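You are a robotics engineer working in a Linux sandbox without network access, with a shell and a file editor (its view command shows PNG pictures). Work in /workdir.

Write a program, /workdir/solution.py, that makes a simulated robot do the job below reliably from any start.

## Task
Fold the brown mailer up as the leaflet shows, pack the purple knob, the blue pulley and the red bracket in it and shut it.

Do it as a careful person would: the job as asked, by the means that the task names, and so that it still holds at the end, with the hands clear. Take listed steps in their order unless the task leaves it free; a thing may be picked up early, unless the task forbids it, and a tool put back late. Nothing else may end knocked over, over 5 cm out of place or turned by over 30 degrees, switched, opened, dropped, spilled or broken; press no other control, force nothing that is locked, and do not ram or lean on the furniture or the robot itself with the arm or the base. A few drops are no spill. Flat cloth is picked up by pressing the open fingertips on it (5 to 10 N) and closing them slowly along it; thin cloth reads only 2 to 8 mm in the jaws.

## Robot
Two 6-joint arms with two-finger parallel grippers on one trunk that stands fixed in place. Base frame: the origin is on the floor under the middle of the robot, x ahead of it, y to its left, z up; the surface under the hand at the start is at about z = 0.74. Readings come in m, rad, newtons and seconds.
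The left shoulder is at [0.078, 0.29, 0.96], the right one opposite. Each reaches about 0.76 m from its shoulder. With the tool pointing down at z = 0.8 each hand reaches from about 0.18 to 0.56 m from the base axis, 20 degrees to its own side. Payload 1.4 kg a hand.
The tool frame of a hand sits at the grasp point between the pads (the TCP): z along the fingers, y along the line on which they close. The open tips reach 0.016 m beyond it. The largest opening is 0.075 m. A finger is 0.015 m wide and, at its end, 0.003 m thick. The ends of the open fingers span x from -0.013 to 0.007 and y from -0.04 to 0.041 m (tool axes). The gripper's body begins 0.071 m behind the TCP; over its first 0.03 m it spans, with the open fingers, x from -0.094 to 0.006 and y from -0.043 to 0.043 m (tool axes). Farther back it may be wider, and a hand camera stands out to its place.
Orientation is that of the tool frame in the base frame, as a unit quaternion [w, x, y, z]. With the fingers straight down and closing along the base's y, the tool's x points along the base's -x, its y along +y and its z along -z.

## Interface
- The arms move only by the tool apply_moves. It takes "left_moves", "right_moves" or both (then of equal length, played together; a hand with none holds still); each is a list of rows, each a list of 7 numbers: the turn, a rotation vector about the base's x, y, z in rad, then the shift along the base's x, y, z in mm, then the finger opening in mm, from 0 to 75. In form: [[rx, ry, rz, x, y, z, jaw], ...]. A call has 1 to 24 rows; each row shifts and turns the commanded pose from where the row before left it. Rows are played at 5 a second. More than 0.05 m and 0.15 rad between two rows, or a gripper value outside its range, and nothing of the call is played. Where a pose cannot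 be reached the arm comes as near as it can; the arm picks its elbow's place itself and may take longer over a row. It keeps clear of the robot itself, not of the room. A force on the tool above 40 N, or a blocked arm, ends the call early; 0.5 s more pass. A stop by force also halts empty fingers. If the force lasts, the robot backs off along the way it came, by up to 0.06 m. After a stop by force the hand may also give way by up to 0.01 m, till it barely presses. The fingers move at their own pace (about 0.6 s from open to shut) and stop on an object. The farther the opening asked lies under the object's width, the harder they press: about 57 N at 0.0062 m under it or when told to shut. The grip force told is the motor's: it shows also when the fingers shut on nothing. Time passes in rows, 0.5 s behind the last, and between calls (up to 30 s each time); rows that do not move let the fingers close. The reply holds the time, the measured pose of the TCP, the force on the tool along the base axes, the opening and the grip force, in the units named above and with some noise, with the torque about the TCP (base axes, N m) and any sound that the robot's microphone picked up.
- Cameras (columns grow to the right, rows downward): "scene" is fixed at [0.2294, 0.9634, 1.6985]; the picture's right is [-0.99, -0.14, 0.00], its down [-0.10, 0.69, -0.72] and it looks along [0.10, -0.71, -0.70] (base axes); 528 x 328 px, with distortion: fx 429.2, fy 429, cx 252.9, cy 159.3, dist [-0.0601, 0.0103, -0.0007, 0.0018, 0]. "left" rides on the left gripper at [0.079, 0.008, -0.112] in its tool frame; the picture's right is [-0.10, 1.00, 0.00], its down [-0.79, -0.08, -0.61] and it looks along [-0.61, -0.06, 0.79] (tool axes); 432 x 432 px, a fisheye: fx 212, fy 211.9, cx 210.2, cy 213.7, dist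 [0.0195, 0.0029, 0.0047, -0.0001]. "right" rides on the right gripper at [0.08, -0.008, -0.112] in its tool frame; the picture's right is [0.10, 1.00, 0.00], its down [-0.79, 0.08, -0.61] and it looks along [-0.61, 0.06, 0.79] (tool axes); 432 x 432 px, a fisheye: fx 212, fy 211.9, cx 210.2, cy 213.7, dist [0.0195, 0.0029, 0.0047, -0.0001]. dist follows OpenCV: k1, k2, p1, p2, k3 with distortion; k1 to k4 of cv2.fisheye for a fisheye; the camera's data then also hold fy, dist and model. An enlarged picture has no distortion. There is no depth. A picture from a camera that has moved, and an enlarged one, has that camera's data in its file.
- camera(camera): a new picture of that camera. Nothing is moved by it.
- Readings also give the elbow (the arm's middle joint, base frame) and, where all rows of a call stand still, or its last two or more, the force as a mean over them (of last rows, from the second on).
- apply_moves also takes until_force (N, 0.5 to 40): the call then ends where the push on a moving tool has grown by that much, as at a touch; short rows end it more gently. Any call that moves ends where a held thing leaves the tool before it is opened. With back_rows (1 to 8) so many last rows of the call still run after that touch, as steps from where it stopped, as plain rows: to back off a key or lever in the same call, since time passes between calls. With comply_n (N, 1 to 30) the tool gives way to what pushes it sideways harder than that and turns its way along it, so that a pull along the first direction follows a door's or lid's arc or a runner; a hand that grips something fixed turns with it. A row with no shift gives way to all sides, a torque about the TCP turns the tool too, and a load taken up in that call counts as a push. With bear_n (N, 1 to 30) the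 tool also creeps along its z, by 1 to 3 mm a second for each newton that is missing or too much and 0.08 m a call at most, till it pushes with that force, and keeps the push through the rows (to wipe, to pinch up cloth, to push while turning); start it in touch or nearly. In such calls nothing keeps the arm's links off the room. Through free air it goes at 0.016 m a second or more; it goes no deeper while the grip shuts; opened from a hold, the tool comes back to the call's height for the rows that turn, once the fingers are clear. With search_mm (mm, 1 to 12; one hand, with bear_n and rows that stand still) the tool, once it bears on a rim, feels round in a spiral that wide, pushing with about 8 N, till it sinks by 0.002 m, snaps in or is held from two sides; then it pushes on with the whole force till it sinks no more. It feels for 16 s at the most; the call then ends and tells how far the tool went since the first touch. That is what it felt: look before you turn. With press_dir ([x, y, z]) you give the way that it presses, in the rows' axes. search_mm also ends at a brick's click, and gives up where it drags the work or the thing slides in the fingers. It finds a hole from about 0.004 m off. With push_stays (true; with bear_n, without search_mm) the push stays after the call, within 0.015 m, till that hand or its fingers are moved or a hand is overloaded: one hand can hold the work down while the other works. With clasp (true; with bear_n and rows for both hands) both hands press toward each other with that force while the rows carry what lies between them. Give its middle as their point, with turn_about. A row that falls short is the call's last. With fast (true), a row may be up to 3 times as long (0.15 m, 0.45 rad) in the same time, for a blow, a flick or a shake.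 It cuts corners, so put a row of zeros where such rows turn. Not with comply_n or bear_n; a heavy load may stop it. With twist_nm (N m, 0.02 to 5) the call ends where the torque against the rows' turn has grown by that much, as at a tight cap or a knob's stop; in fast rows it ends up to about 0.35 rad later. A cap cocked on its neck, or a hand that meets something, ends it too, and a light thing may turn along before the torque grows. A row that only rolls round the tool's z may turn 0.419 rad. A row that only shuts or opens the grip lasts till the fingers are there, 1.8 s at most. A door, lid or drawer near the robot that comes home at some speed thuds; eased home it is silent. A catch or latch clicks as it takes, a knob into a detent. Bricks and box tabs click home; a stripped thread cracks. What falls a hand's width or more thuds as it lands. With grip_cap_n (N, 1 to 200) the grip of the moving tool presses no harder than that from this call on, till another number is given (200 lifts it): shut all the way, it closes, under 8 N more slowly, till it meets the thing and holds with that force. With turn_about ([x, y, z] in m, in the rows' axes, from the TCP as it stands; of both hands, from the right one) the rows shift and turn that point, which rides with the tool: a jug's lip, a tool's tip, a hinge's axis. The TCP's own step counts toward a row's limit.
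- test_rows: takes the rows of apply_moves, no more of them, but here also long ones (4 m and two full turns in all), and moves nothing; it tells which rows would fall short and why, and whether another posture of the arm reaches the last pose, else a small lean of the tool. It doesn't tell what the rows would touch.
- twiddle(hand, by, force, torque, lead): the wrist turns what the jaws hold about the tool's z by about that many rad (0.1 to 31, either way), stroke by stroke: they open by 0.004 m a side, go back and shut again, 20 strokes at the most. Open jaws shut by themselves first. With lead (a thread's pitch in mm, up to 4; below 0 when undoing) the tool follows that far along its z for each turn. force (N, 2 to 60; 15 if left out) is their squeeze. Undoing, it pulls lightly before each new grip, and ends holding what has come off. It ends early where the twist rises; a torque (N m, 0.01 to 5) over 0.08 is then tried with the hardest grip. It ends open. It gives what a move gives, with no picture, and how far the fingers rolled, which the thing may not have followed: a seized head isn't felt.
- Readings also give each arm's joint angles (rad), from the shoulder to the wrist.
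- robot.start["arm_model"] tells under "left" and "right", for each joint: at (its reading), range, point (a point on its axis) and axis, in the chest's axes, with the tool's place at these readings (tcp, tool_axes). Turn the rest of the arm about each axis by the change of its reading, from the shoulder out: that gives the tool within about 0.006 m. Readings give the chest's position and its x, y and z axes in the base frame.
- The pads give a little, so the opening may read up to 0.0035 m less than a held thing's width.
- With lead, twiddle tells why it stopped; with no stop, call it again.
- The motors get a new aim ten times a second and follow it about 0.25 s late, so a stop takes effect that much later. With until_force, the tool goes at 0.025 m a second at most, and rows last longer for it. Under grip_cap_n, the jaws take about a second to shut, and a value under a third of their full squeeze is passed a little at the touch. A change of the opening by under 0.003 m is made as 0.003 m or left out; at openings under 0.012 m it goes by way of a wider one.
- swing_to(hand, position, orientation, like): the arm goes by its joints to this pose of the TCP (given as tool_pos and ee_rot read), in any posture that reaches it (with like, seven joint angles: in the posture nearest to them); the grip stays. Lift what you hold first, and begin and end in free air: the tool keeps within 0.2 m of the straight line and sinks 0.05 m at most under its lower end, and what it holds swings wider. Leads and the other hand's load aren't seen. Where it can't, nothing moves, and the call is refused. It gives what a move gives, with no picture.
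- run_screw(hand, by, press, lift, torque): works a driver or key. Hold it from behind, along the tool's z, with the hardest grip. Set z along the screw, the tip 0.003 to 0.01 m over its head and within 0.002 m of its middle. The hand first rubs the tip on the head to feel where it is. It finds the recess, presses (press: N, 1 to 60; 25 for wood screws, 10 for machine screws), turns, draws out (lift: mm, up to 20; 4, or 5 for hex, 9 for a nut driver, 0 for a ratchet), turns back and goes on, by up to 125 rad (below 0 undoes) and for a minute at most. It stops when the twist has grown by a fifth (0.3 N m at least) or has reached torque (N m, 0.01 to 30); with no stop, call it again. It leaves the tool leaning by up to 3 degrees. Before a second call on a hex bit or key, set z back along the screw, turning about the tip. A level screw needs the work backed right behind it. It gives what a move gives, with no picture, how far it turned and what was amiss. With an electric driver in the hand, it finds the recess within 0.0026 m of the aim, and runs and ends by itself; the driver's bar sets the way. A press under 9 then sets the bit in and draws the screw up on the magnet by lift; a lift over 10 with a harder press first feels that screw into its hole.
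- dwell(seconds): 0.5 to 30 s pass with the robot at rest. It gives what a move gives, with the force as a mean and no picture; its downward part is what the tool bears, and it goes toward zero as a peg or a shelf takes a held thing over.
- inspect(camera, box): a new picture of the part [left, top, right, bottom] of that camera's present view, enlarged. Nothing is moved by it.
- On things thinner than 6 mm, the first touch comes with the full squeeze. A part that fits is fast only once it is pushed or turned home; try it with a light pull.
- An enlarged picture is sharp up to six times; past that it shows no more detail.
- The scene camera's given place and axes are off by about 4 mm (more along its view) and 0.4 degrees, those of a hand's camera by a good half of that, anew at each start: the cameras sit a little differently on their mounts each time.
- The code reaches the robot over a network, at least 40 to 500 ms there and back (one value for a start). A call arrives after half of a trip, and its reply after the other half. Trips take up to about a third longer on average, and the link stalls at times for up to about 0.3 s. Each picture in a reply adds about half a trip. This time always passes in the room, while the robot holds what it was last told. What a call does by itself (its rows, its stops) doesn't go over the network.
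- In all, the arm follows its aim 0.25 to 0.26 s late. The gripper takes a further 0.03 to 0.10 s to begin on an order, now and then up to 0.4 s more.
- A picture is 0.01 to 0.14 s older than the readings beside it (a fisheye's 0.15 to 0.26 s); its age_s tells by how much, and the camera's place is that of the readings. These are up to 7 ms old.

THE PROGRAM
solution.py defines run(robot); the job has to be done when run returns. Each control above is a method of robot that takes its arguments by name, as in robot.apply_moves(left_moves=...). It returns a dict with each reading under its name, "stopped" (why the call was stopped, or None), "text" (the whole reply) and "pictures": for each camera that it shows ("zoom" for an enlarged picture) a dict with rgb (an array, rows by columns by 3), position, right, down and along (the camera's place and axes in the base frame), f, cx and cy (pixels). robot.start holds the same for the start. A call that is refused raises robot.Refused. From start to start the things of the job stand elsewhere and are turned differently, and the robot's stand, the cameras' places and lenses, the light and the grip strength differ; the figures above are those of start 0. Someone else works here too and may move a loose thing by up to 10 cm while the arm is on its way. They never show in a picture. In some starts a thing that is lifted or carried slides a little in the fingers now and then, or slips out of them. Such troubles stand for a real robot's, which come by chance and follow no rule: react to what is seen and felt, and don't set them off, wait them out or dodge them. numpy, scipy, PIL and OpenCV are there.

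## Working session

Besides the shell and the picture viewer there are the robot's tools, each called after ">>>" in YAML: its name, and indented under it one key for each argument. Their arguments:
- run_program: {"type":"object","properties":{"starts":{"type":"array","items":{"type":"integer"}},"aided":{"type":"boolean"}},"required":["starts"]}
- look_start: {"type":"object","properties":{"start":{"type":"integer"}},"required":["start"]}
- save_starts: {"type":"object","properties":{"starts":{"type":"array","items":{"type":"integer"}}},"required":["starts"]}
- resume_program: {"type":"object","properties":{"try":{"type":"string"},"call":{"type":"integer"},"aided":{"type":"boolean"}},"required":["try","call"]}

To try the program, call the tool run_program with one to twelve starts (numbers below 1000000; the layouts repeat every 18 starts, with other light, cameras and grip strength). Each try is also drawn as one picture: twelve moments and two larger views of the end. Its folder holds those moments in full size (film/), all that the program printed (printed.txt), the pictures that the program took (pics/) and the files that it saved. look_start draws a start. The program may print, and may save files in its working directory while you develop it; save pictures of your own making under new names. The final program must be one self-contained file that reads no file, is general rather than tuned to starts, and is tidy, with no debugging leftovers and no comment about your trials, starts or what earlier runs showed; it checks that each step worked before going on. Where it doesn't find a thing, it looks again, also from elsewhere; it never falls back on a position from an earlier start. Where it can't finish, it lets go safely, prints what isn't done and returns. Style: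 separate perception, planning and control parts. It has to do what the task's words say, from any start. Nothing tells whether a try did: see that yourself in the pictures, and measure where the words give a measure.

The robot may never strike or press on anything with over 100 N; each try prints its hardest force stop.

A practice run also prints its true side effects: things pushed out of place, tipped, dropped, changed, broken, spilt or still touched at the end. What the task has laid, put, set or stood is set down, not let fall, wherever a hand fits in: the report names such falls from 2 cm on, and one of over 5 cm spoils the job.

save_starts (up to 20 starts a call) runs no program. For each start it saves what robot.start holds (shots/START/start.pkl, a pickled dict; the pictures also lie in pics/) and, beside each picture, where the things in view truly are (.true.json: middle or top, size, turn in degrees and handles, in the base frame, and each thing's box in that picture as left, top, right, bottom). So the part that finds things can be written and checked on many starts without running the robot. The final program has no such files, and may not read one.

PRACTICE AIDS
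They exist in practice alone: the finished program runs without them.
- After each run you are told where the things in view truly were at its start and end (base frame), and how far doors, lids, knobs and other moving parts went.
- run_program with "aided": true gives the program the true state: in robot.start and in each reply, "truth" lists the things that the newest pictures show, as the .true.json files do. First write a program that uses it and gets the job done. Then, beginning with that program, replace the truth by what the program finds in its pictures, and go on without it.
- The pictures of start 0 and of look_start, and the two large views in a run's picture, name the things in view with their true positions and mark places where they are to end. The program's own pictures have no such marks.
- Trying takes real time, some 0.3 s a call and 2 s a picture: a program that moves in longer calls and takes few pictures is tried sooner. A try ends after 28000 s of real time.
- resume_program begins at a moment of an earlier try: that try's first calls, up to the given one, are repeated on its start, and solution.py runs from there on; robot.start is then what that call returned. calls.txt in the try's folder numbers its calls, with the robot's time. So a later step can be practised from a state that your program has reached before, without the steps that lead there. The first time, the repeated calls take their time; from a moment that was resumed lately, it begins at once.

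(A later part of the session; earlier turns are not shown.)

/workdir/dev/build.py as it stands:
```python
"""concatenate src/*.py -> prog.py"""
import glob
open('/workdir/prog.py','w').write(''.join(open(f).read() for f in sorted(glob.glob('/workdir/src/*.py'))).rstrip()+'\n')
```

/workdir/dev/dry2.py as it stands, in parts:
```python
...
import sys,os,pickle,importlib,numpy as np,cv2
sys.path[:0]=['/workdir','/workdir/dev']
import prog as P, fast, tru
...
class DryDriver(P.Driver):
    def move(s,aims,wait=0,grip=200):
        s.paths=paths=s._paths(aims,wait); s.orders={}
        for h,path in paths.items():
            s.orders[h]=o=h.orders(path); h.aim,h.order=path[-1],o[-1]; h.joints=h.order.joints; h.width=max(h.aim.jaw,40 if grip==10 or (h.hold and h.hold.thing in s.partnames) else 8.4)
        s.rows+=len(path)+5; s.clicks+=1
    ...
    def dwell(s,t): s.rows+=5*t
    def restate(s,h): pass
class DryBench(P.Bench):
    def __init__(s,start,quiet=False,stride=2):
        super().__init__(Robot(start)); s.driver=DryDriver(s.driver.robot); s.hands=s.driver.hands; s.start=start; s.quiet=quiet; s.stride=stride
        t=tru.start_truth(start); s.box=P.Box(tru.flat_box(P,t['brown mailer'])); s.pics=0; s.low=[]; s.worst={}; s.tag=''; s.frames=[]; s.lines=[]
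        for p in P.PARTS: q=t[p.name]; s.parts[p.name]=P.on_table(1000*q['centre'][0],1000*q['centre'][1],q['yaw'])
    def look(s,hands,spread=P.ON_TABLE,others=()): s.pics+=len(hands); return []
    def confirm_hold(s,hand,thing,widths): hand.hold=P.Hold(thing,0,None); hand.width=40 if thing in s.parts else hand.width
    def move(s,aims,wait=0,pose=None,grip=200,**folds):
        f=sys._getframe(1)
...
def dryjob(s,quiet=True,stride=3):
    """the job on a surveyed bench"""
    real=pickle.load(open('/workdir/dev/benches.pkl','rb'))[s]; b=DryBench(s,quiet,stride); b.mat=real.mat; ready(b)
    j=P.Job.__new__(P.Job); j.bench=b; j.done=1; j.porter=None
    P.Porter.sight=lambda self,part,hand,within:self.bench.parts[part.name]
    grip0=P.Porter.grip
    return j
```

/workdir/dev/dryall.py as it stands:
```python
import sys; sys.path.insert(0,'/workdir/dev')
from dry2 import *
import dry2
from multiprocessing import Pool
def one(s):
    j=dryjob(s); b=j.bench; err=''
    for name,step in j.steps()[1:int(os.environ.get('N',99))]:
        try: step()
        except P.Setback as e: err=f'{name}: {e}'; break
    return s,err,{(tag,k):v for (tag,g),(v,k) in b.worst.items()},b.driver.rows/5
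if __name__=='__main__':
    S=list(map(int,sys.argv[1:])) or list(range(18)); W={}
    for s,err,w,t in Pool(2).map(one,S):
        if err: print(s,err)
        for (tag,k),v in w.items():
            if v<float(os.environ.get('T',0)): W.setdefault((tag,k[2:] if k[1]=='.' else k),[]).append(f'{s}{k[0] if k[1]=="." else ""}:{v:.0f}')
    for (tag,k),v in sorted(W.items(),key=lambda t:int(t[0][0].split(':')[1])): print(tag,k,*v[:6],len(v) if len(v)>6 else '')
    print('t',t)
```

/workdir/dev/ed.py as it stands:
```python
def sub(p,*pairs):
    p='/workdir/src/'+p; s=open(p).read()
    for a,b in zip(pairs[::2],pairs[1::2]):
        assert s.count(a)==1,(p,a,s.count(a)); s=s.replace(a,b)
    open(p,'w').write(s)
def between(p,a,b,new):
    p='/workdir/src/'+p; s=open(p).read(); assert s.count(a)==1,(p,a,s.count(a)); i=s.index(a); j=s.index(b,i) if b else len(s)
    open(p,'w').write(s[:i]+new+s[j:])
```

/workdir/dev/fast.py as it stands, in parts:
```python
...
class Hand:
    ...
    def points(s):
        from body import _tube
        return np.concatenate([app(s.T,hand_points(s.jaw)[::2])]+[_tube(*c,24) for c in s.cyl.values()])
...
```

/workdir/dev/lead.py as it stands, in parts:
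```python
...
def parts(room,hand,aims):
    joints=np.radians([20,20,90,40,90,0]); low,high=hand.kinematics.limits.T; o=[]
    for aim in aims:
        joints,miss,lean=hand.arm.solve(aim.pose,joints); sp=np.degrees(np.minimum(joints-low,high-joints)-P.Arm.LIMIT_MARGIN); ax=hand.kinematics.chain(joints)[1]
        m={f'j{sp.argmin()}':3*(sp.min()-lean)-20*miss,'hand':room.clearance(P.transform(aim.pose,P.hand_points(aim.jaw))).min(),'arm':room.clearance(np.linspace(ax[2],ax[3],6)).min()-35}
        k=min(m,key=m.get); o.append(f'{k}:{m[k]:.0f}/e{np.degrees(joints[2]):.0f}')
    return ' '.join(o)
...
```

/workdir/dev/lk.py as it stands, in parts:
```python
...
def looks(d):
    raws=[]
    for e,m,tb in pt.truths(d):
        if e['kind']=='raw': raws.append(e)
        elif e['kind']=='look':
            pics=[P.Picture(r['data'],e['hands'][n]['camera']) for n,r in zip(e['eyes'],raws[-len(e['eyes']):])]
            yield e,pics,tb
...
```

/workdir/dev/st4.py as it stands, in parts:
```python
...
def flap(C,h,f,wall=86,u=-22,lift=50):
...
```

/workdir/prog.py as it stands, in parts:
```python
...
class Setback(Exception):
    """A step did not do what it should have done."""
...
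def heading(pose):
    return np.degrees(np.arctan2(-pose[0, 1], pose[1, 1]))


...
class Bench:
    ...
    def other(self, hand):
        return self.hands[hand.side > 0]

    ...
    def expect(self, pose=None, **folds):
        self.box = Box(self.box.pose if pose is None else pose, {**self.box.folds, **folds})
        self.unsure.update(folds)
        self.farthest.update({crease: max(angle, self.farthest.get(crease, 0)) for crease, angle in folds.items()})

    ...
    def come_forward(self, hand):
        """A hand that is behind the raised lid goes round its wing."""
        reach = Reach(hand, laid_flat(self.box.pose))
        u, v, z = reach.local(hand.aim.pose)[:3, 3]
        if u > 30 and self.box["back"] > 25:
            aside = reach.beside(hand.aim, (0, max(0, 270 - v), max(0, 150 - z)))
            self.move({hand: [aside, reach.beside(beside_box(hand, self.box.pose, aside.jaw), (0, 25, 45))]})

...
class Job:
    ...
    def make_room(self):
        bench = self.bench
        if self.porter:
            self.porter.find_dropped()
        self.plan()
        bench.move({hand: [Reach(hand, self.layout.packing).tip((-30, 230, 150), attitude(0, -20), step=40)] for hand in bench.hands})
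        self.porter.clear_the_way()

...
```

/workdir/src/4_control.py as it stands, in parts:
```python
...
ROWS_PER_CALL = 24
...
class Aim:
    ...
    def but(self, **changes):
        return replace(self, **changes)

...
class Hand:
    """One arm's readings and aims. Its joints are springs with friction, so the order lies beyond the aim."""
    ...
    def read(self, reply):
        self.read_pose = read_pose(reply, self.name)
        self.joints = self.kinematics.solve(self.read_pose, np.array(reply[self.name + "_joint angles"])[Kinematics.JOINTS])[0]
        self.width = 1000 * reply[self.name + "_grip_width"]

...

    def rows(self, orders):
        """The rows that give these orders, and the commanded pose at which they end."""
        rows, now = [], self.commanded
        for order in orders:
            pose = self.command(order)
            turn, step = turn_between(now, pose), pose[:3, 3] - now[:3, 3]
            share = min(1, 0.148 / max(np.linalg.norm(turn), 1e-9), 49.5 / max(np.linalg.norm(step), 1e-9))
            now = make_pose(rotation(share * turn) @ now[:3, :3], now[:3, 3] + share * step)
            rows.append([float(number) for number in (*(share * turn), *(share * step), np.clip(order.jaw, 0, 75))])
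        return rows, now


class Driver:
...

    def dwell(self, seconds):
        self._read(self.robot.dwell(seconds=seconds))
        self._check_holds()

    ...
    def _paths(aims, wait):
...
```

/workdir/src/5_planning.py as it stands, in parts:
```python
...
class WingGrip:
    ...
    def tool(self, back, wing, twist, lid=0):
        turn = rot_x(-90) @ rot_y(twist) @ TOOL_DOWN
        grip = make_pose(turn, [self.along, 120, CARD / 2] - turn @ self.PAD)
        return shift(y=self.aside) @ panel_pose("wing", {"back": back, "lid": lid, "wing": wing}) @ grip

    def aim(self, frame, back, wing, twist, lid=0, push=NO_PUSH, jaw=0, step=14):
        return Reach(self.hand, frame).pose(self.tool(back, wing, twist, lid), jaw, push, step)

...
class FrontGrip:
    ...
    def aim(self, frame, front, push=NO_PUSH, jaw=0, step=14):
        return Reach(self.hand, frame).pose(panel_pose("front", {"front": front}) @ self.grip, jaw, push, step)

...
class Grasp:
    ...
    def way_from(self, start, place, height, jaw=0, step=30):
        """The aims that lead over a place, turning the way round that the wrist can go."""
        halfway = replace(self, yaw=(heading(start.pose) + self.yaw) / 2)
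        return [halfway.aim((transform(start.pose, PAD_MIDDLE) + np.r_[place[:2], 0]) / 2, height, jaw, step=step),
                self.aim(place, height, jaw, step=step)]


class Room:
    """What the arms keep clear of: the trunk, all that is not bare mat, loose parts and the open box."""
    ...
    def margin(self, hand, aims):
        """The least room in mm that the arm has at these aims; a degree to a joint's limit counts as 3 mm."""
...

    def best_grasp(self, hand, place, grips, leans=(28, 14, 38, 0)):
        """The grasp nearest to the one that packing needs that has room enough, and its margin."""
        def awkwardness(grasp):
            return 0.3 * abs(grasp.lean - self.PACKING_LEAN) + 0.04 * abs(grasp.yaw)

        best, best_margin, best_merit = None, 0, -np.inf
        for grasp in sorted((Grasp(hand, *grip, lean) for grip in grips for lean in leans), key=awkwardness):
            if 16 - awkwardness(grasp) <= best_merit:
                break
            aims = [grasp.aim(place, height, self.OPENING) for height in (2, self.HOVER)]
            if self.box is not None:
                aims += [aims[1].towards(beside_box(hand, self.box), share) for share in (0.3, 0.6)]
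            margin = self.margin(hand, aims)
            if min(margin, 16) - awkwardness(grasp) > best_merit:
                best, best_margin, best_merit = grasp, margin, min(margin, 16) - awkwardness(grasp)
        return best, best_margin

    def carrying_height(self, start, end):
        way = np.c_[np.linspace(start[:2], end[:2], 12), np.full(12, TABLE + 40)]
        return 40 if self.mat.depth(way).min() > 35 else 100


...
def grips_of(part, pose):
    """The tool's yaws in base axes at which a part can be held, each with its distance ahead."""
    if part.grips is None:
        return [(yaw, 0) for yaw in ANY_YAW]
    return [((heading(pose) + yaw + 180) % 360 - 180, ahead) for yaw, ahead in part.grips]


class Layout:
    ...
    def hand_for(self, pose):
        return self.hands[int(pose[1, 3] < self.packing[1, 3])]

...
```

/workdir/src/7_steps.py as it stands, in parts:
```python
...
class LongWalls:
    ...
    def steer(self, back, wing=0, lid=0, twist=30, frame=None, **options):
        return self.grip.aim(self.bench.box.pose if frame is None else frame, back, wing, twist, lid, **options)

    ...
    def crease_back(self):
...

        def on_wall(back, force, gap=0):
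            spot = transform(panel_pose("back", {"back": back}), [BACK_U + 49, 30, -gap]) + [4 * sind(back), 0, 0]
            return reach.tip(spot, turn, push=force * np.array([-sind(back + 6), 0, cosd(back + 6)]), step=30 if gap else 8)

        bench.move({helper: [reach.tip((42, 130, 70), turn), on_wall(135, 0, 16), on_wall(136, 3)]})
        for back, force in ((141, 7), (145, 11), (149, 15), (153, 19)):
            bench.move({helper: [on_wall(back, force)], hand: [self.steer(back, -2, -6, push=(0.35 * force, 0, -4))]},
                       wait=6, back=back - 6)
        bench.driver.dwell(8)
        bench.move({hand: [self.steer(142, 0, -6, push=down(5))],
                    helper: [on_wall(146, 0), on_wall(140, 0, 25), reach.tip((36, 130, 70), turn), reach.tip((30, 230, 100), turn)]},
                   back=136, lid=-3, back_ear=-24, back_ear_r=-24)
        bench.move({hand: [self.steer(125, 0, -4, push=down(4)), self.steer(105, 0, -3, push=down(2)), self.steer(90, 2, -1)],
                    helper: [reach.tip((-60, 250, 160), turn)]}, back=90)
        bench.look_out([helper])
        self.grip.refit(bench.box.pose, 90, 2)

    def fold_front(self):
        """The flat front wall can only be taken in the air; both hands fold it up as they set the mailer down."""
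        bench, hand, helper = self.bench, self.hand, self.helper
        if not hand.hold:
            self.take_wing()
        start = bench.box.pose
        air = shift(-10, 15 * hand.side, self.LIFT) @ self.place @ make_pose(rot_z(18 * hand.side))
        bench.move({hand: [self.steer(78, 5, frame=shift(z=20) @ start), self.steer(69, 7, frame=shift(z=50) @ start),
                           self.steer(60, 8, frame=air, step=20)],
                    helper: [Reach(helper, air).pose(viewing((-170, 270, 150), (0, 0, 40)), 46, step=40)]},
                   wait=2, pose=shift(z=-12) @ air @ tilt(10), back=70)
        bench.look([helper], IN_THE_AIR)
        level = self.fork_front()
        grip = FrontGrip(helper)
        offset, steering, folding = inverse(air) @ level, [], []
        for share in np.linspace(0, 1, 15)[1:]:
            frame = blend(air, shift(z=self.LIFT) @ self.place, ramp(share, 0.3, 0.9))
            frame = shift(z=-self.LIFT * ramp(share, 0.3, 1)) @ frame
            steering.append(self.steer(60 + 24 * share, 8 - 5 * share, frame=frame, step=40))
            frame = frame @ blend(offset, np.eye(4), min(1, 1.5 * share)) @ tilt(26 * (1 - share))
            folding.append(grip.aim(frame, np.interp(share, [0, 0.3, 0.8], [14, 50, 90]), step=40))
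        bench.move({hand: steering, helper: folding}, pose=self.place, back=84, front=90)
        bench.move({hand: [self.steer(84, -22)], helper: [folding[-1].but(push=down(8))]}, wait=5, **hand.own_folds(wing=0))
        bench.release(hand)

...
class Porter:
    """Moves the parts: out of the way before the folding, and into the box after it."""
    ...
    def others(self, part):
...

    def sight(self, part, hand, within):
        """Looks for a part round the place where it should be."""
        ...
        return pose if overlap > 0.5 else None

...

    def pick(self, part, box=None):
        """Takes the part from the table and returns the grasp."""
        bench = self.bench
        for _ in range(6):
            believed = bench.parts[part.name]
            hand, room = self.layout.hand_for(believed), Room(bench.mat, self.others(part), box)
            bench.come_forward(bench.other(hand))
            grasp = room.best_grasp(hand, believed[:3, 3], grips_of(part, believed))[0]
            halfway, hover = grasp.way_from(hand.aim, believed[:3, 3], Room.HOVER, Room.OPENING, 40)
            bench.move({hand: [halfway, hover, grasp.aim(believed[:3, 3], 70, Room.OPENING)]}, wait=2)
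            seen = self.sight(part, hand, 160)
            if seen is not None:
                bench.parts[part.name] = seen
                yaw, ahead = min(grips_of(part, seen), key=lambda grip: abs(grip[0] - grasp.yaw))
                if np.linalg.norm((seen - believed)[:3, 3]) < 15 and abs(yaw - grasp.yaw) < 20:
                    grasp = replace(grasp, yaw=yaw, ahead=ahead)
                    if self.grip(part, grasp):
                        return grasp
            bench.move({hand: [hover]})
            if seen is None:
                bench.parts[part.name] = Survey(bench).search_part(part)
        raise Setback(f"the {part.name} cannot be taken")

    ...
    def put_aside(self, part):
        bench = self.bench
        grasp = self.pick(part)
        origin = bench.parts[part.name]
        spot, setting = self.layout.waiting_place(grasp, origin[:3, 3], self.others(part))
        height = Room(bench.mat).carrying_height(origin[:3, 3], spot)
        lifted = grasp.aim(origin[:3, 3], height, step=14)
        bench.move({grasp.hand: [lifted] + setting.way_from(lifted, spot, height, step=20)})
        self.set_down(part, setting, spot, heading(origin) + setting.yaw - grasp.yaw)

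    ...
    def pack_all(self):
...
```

```bash
cd /workdir; cat > /tmp/e3.py <<'E'
import sys; sys.path.insert(0,'/workdir/dev')
from ed import *
sub('7_steps.py','bench.move({hand: [self.steer(84, -22)], helper','bench.move({hand: [self.steer(84, -10)], helper',
'''                       wait=6, back=back - 6)
        bench.driver.dwell(8)
''','''                       wait=6, back=back - 6)
        self.unbend_wing(153)
        bench.driver.dwell(8)
''','''    def fold_front(self):''','''    def unbend_wing(self, back):
        """A wing that stayed bent from the prying would catch the side flap later."""
        self.bench.move({self.hand: [self.steer(back, -22, -6, push=self.hand.aim.push)]})

    def fold_front(self):''')
E
grep -n "def aim" -A2 src/5_planning.py | head -5; python3 - <<'E'
import sys; sys.path.insert(0,'/workdir/dev')
from ed import *
sub('7_steps.py','bench.move({hand: [self.steer(84, -22)], helper','bench.move({hand: [self.steer(84, -10)], helper',
'''                       wait=6, back=back - 6)
        bench.driver.dwell(8)
''','''                       wait=6, back=back - 6)
        # Meanwhile the wing is bent back: if it stayed bent from the prying, it would catch the side flap.
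        bench.move({hand: [self.steer(153, -22, -6).but(push=hand.aim.push)]})
        bench.driver.dwell(8)
''')
sub('4_control.py','''    def rows(self, orders):
        """The rows that give these orders, and the commanded pose at which they end."""''','''    def rows(self, orders, clipped=True):
        """The rows that give these orders, and the commanded pose at which they end."""''',
'''            share = min(1, 0.148 / max(np.linalg.norm(turn), 1e-9), 49.5 / max(np.linalg.norm(step), 1e-9))
''','''            share = 1 / max(1, np.linalg.norm(turn) / 0.148, np.linalg.norm(step) / 49.5) if clipped else 1
''','''    def dwell(self, seconds):''','''    def is_clear(self, hand, aims):
        """Whether the robot finds this way within its reach and clear of its own body."""
        try:
            orders = hand.orders(self._paths({hand: aims}, 0)[hand])
        except Setback:
            return False
        stride = -(-len(orders) // ROWS_PER_CALL)
        rows = hand.rows(orders[::-stride][::-1], clipped=False)[0]
        return "fall short" not in self.robot.test_rows(**{hand.name + "_moves": rows})["text"]

    def dwell(self, seconds):''')
sub('5_planning.py','''    def best_grasp(self, hand, place, grips, leans=(28, 14, 38, 0)):
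        """The grasp nearest to the one that packing needs that has room enough, and its margin."""''',
'''    def best_grasp(self, hand, place, grips, leans=(28, 14, 38, 0), refused=()):
        """The grasp nearest to the one that packing needs that has room enough, and its margin."""''',
'''                break
            aims = [grasp.aim(place, height, self.OPENING)''','''                break
            if grasp in refused:
                continue
            aims = [grasp.aim(place, height, self.OPENING)''')
sub('7_steps.py','''    def pick(self, part, box=None):''','''    def choose_grasp(self, part, box):
        """The best grasp to which the robot finds the way clear, and that way down to where the hand looks."""
        bench, pose, refused = self.bench, self.bench.parts[part.name], []
        hand, room, place = self.layout.hand_for(pose), Room(bench.mat, self.others(part), box), pose[:3, 3]
        bench.come_forward(bench.other(hand))
        for _ in range(12):
            grasp = room.best_grasp(hand, place, grips_of(part, pose), (28, 14, 38, 0, -12), refused)[0]
            way = grasp.way_from(hand.aim, place, Room.HOVER, Room.OPENING, 40) + [grasp.aim(place, 70, Room.OPENING)]
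            if bench.driver.is_clear(hand, way + [grasp.aim(place, 0, Room.OPENING, step=20)]):
                return grasp, way
            refused.append(grasp)
        raise Setback(f"no hand gets at the {part.name}")

    def pick(self, part, box=None):''','''            hand, room = self.layout.hand_for(believed), Room(bench.mat, self.others(part), box)
            bench.come_forward(bench.other(hand))
            grasp = room.best_grasp(hand, believed[:3, 3], grips_of(part, believed))[0]
            halfway, hover = grasp.way_from(hand.aim, believed[:3, 3], Room.HOVER, Room.OPENING, 40)
            bench.move({hand: [halfway, hover, grasp.aim(believed[:3, 3], 70, Room.OPENING)]}, wait=2)
            seen = self.sight(part, hand, 160)
''','''            grasp, way = self.choose_grasp(part, box)
            bench.move({grasp.hand: way}, wait=2)
            seen = self.sight(part, grasp.hand, 160)
''','''            bench.move({hand: [hover]})
            if seen is None:''','''            bench.move({grasp.hand: [way[-2]]})
            if seen is None:''',
'''        height = Room(bench.mat).carrying_height(origin[:3, 3], spot)
        lifted = grasp.aim(origin[:3, 3], height, step=14)
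        bench.move({grasp.hand: [lifted] + setting.way_from(lifted, spot, height, step=20)})
''','''        for height in (Room(bench.mat).carrying_height(origin[:3, 3], spot), Room.HOVER):
            lifted = grasp.aim(origin[:3, 3], height, step=14)
            way = [lifted] + setting.way_from(lifted, spot, height, step=20)
            if bench.driver.is_clear(grasp.hand, way):
                break
        bench.move({grasp.hand: way})
''')
s=open('/workdir/dev/dry2.py').read()
s=s.replace("    def restate(s,h): pass\n","""    def restate(s,h): pass
    def is_clear(s,h,aims):
        try: o=h.orders(s._paths({h:aims},0)[h])
        except P.Setback: return False
        for x in o:
            pts=fast.Hand(h.name,h.arm.tool(x.joints),x.jaw).points()
            if np.hypot(np.maximum(pts[:,0]-160,0),np.maximum(pts[:,2]-850,0)).min()<12: return False
        return True
""")
open('/workdir/dev/dry2.py','w').write(s)
E
python3 dev/build.py; cat > dev/plan.py <<'E'
"""grasps and places that the porter chooses, per layout"""
import sys; sys.path.insert(0,'/workdir/dev')
from dry2 import *
from multiprocessing import Pool
def one(s):
    j=dryjob(s,stride=None); b=j.bench; out=[]
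    g0,d0=P.Porter.grip,P.Porter.set_down
    def grip(self,part,g):
        pl=b.parts[part.name][:3,3]; m=P.Room(b.mat,self.others(part)).margin(g.hand,[g.aim(pl,2,64)])
        out.append(f"{part.name[0]}{g.hand.name[0].upper()}({pl[0]:.0f},{pl[1]:.0f})y{g.yaw:.0f}l{g.lean}m{m:.0f}"); return g0(self,part,g)
    P.Porter.grip=grip
    try:
        j.make_room(); L=j.layout; out.append('|'); b.expect(L.packing,front=90,back=90); j.porter.pack_all()
    except P.Setback as e: out.append(str(e))
    P.Porter.grip=g0; L=j.layout
    return f"{s} {L.leader.name[0]} {L.first[1,3]:.0f}/{P.heading(L.first):.0f} {L.second[1,3]:.0f}/{P.heading(L.second):.0f} "+' '.join(out)
for o in Pool(2).map(one,list(map(int,sys.argv[1:])) or range(18)): print(o)
E
time python3 dev/plan.py
```

```text
89:    def aim(self, frame, back, wing, twist, lid=0, push=NO_PUSH, jaw=0, step=14):
90-        return Reach(self.hand, frame).pose(self.tool(back, wing, twist, lid), jaw, push, step)
91-
--
140:    def aim(self, frame, front, push=NO_PUSH, jaw=0, step=14):
0 l 0/-0 80/-0 pL(479,291)y20l28m15 bR(318,-201)y-60l28m29 rR(453,-226)y-50l38m15 | pL(580,300)y20l28m14 bR(520,-300)y-20l14m18 rR(580,-220)y-20l28m49
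1 r 0/-0 -100/-0 pL(526,186)y0l28m15 bR(433,-296)y0l28m15 rR(284,-303)y70l14m22 | pL(580,180)y0l28m15 bR(520,-380)y-80l28m14 rR(280,-340)y60l14m16
2 r -35/-0 -145/-0 pL(512,137)y60l28m15 bR(494,-355)y0l28m15 rR(346,-380)y-31l28m25 pL(580,140)y40l38m15 | pL(620,140)y20l38m11 bR(520,-400)y-100l38m17 rR(360,-420)y-40l28m12
3 r 25/-0 -60/-0 bR(462,-197)y0l28m32 rR(375,-237)y62l28m17 | pL(637,262)y20l38m5 bR(620,-200)y20l28m45 rR(320,-340)y-100l28m15
4 r 20/-0 -45/-0 pL(521,238)y80l28m25 bR(534,-234)y0l28m47 | pL(580,220)y20l28m25 bR(580,-240)y0l28m31 rR(287,-295)y56l0m9
5 r -30/-0 -140/-0 pL(529,101)y0l28m45 bR(413,-350)y-20l28m15 rR(512,-269)y-24l28m31 | pL(580,140)y0l28m15 bR(500,-380)y-80l38m15 rR(580,-240)y20l28m57
6 r 80/-0 0/-0 pL(469,276)y0l28m25 bR(396,-212)y0l28m15 rR(497,-188)y-62l28m47 | pL(580,280)y20l28m25 bR(300,-260)y-80l28m27 rR(560,-240)y-40l28m14
7 l -100/-0 0/-0 pL(511,165)y0l28m35 bR(425,-283)y0l28m25 rR(344,-264)y-78l28m49 | pL(580,180)y0l28m15 bR(500,-340)y0l28m15 rR(300,-360)y-80l28m15
8 r 20/-0 -85/-0 bR(521,-147)y20l28m16 rR(489,-226)y-36l28m46 | pL(536,225)y0l28m15 bR(580,-240)y20l28m15 rR(560,-340)y-20l28m15
9 l 0/-0 65/-0 pL(509,237)y0l28m55 rR(389,-203)y-36l28m15 | pL(580,280)y20l28m15 bR(555,-232)y0l28m15 rR(300,-260)y-60l28m17
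10 r 125/-0 15/-0 pL(406,378)y100l38m15 bR(563,-15)y0l38m25 rR(371,-174)y91l0m20 | pL(520,360)y80l28m15 bR(560,-180)y0l28m15 rR(500,-260)y-90l28m10
11 l -85/-0 0/-0 pL(511,213)y80l28m25 bR(536,-252)y0l28m35 rR(425,-301)y-89l28m46 | pL(580,200)y20l28m15 bR(560,-320)y0l28m15 rR(300,-360)y-80l28m15
12 l -60/-0 20/-0 bR(280,-224)y80l28m13 rR(534,-237)y-6l28m39 | pL(619,214)y0l28m25 bR(300,-320)y-60l28m11 rR(580,-240)y0l28m71
13 r -5/-6 -105/-0 bR(572,-274)y-20l28m14 rR(464,-272)y70l0m15 | pL(638,151)y0l38m54 bR(640,-320)y-20l28m17 rR(540,-300)y60l0m10
14 r 80/-0 0/-0 pL(488,296)y40l28m15 bR(379,-214)y-40l28m17 rR(459,-208)y-60l38m15 | pL(580,280)y20l28m25 bR(320,-280)y-80l28m15 rR(560,-240)y0l28m15
15 r 180/-6 95/-0 pL(203,532)y-20l0m-22 bL(420,90)y0l28m27 rR(350,-79)y15l-12m9 | pL(580,340)y60l38m21 bL(600,240)y-20l28m59 rR(560,-280)y100l0m2
16 l 0/-0 80/-0 pL(506,277)y0l28m25 bR(436,-224)y-80l28m15 rR(216,-187)y-22l-12m-11 | pL(580,300)y20l28m14 bR(520,-260)y-20l28m15 rR(280,-260)y80l14m6
17 l -105/-0 0/-0 bR(263,-311)y-60l-12m15 rR(521,-280)y19l28m31 | pL(559,200)y20l38m5 bR(260,-340)y60l-12m10 rR(560,-320)y0l28m29
real	0m47.116s
user	1m19.568s
sys	0m0.118s
```

```bash
cd /workdir && python3 dev/build.py && wc -l src/* prog.py && cat solution.py && time T=-1 python3 dev/dryall.py 2>&1 | tail -40
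```

```text
   132 src/1_geometry.py
   269 src/2_models.py
   337 src/3_perception.py
   244 src/4_control.py
   382 src/5_planning.py
   196 src/6_bench.py
   693 src/7_steps.py
   104 src/9_job.py
  2357 prog.py
  4714 total
import sys
sys.path.insert(0,'/workdir/dev')
import har
def run(robot): har.go(robot,attempts=3)
pry_wing:1590 lean 15r:-4 
pry_wing:1601 lean 15r:-10 
pry_wing:1606 lean 15r:-13 
pry_wing:1609 gear 15r:-14 
pry_wing:1609 lean 15r:-10 
crease_back:1667 plat 15r:-13 
fold_front:1687 lean 15l:-4 
fork_front:1719 lean 15l:-5 
lift_flap:1814 card.gear 15:-4 
lift_flap:1815 card.gear 15:-4 
lift_flap:1816 card.gear 15:-1 
pick:2030 plat 16r:-5 
grip:2048 plat 15l:-12 16r:-5 
grip:2049 gear 2r:-9 13r:-4 
grip:2049 plat 15l:-9 
grip:2053 gear 2r:-9 
grip:2053 plat 15l:-6 
set_down:2062 gear 2r:-5 13r:-3 
set_down:2066 gear 2r:-9 13r:-1 
put_aside:2090 plat 3r:-3 15l:-8 
put_in:2112 gear 2r:-2 13r:-3 
t 665.4
real	1m42.983s
user	3m2.071s
sys	0m0.185s
```

```bash
cd /workdir && cat dev/har.py && cat src/9_job.py
```

```text
"""dev harness: runs prog.py's Job with a trace and checkpoints"""
import sys,os,pickle,time,traceback,numpy as np
sys.path[:0]=['/workdir','/workdir/dev']
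import prog as P
TRACE=[]; S=dict(calls=0,t=0,chunk=0,truth=None,reply=None)
class Spy:
    def __init__(s,robot): s._r=robot; s.start=robot.start; s.Refused=robot.Refused
    def __getattr__(s,name):
        f=getattr(s._r,name)
        def call(**kw):
            S['calls']+=1; n=S['calls']
            if n<=S.get('upto',0):
                name0,kw0,r=pickle.load(open(f"{S['from']}/rec/{n:04d}.pkl",'rb'))
                assert name0==name,(n,name0,name)
                for k in kw:
                    if k.endswith('_moves') and name=='apply_moves' and (np.shape(kw[k])!=np.shape(kw0.get(k)) or np.abs(np.subtract(kw[k],kw0[k])).max()>0.3): print('replay differs at',n,where())
                kw=kw0
                if isinstance(r,str): record(n,name,kw,r); raise s.Refused(r)
            else:
                try: r=f(**kw)
                except s.Refused as e: record(n,name,kw,str(e)); note(name,'REFUSED',e); raise
            record(n,name,kw,r)
            if 't' in r: S['t']=r['t']; S['reply']=r
            if 'truth' in r: S['truth']=r['truth']
            if name=='camera': TRACE.append(dict(kind='raw',call=S['calls'],camera=kw['camera'],data=r['pictures'][kw['camera']],truth=r.get('truth')))
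            if name!='camera' and (r.get('stopped') or r.get('heard') or 'fall short' in r['text']):
                note(name,'stop',r.get('stopped'),'heard',r.get('heard'),r['text'][:400] if name=='test_rows' else '')
            return r
        return call
def record(n,name,kw,r):
    os.makedirs('rec',exist_ok=True)
    pickle.dump((name,kw,r if name=='camera' or isinstance(r,str) else {k:v for k,v in r.items() if k!='pictures'}),open(f'rec/{n:04d}.pkl','wb'))
def where():
    f=sys._getframe(2)
    while f.f_code.co_name in('move','bend','release','look_out','look','_look','_move'): f=f.f_back
    return f'{f.f_code.co_name}:{f.f_lineno}'
def note(*a): TRACE.append(dict(kind='note',call=S['calls'],t=S['t'],text=' '.join(map(str,a))))
def snap(kind,tag,b,**kw):
    r=S['reply'] or {}
    TRACE.append(dict(kind=kind,tag=tag,call=S['calls'],t=S['t'],cpu=time.process_time(),box=(b.box.pose,dict(b.box.folds)),parts=dict(b.parts),truth=S['truth'],
        hands={h.name:dict(tool=h.tool(),aim=h.aim.pose,jaw=h.aim.jaw,push=h.aim.push,width=h.width,hold=h.hold and h.hold.thing,joints=h.joints,camera=h.arm.camera(h.joints),force=r.get(h.name+'_wrist_force')) for h in b.hands},**kw))
_move0,_look0=P.Bench.move,P.Bench.look
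def _move(b,aims,*a,**k):
    tag=where()
    try: _move0(b,aims,*a,**k)
    finally: snap('move',tag,b,moved=[h.name for h in aims])
def _look(b,hands,*a,**k):
    tag=where(); guess=(b.box.pose,dict(b.box.folds))
    try: return _look0(b,hands,*a,**k)
    finally: snap('look',tag,b,guess=guess,eyes=[h.name for h in hands],fit=S.pop('fit',None))
_refit0=P.refit_box
def _refit(*a,**k):
    s=_refit0(*a,**k); f=(s.hits,s.agreement,a[2],{k:12 if k in a[4] else 5 for k in a[3]}); S['fit']=max(f,S.get('fit',f),key=lambda t:t[0]*t[1]); return s
P.Bench.move,P.Bench.look,P.refit_box=_move,_look,_refit
def flush():
    if TRACE: os.makedirs('tr',exist_ok=True); pickle.dump(TRACE,open(f"tr/{S['calls']:04d}.pkl",'wb')); TRACE.clear()
def checkpoint(job,name):
    d=job.bench.driver; r=d.robot; d.robot=None; os.makedirs('ck',exist_ok=True)
    pickle.dump((job,S['calls']),open(f"ck/{S['calls']:04d}_{name}.pkl",'wb')); d.robot=r; flush()
def go(robot,ck=None,until=None,fix=None,attempts=None,at=None):
    """at=(RUN,START,CALL): replay from the last checkpoint before CALL with recorded replies, then go on live"""
    spy=Spy(robot)
    import glob,shutil
    if at:
        d=glob.glob(f'/workdir/runs/{at[0]:03d}_*start{at[1]}')[0]; S['from']=d; S['upto']=at[2]
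        c=max(x for x in glob.glob(d+'/ck/*.pkl') if int(os.path.basename(x)[:4])<=at[2]); ck=c[len('/workdir/runs/'):]
        os.makedirs('ck',exist_ok=True); shutil.copy(c,'ck/')
    if ck:
        job,S['calls']=pickle.load(open(glob.glob(f'/workdir/runs/{ck}*')[0],'rb')); job.bench.driver.robot=spy
        if fix: fix(job)
    else: job=P.Job(spy)
    if attempts: P.Job.ATTEMPTS=attempts
    attempt0,recover0=P.Job.attempt,P.Job.recover
    class Halt(Exception): pass
    def attempt(self,name,step):
        ok=attempt0(self,name,step); note('STEP',name,ok); snap('step',name,self.bench)
        if ok:
            self.done+=1; checkpoint(self,step.__name__); self.done-=1
        if step.__name__==until: raise Halt
        return ok
    def recover(self):
        note('SETBACK',repr(sys.exc_info()[1])); flush(); return recover0(self)
    P.Job.attempt,P.Job.recover=attempt,recover
    try: job.run()
    except Halt: pass
    except Exception: note('CRASH',traceback.format_exc()); print(traceback.format_exc()[-500:])
    finally: flush(); print('t',S['t'],'calls',S['calls'],'cpu',round(time.process_time()))
# ======================================================================================
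# The job
# ======================================================================================


class Job:
    """Does the steps in their order and tries a step again after a setback."""

    ATTEMPTS = 4

    def __init__(self, robot):
        self.bench = Bench(robot)
        self.layout = self.porter = self.long_walls = self.side_walls = self.lid = None
        self.done = 0

    def steps(self):
        return [("finding the mailer and the parts", self.survey), ("making room", self.make_room),
                ("folding the back wall", self.back_wall), ("folding the front wall", self.front_wall),
                ("folding the first side", self.first_side), ("folding the second side", self.second_side),
                ("packing the parts", self.pack), ("shutting the lid", self.shut)]

    def survey(self):
        survey = Survey(self.bench)
        survey.calibrate()
        survey.find_parts()

    def plan(self):
        bench = self.bench
        self.layout = Layout(bench.hands, bench.mat, bench.box.pose)
        self.porter = Porter(bench, self.layout)
        self.long_walls = LongWalls(bench, self.layout.leader, self.layout.first)
        self.side_walls = FirstSideWall(bench, self.layout.leader), SecondSideWall(bench, self.layout.follower, self.layout.second)
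        self.lid = Lid(bench, self.layout.leader)

    def make_room(self):
        bench = self.bench
        if self.porter:
            self.porter.find_dropped()
        self.plan()
        bench.move({hand: [Reach(hand, self.layout.packing).tip((-30, 230, 150), attitude(0, -20), step=40)] for hand in bench.hands})
        self.porter.clear_the_way()

    def back_wall(self):
        if self.bench.box["back"] < 25 and not near(self.bench.box.pose, self.layout.start, 25, 10):
            self.make_room()
        self.long_walls.bring_to_place()
        self.long_walls.crease_back()

    def front_wall(self):
        self.long_walls.fold_front()

    def first_side(self):
        self.side_walls[0].fold()
        self.bench.settle(front=90, back=89)

    def second_side(self):
        self.side_walls[1].fold()

    def set_straight(self):
        """Slides the box to where it is packed and shut, unless it stands there."""
        bench, hand = self.bench, self.layout.leader
        if hand.hold or not near(bench.box.pose, self.layout.packing, 25, 7):
            slide_by_wall(bench, hand, self.layout.packing)
            bench.release(hand)

    def pack(self):
        self.set_straight()
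        self.bench.look_out(self.bench.hands)
        self.porter.pack_all()

    def shut(self):
        if all(self.bench.box[flap] < 25 for flap in ("lid", "tuck", "wing", "wing_r")):
            self.set_straight()
        self.lid.close()

    def recover(self):
        """Sets down what is held, takes both hands out of the way and looks at the mailer anew."""
        try:
            self.bench.withdraw()
            if self.done:
                self.bench.take_stock()
        except (Setback, self.bench.driver.robot.Refused) as trouble:
            print(f"While recovering: {trouble}")

    def attempt(self, name, step):
        for _ in range(self.ATTEMPTS):
            try:
                step()
                return True
            except (Setback, self.bench.driver.robot.Refused) as trouble:
                print(f"While {name}: {trouble}")
                self.recover()
        return False

    def run(self):
        steps = self.steps()
        while self.done < len(steps) and self.attempt(*steps[self.done]):
            self.done += 1
        if self.done < len(steps):
            print("Not done:", "; ".join(name for name, _ in steps[self.done:]))


def run(robot):
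    Job(robot).run()
```

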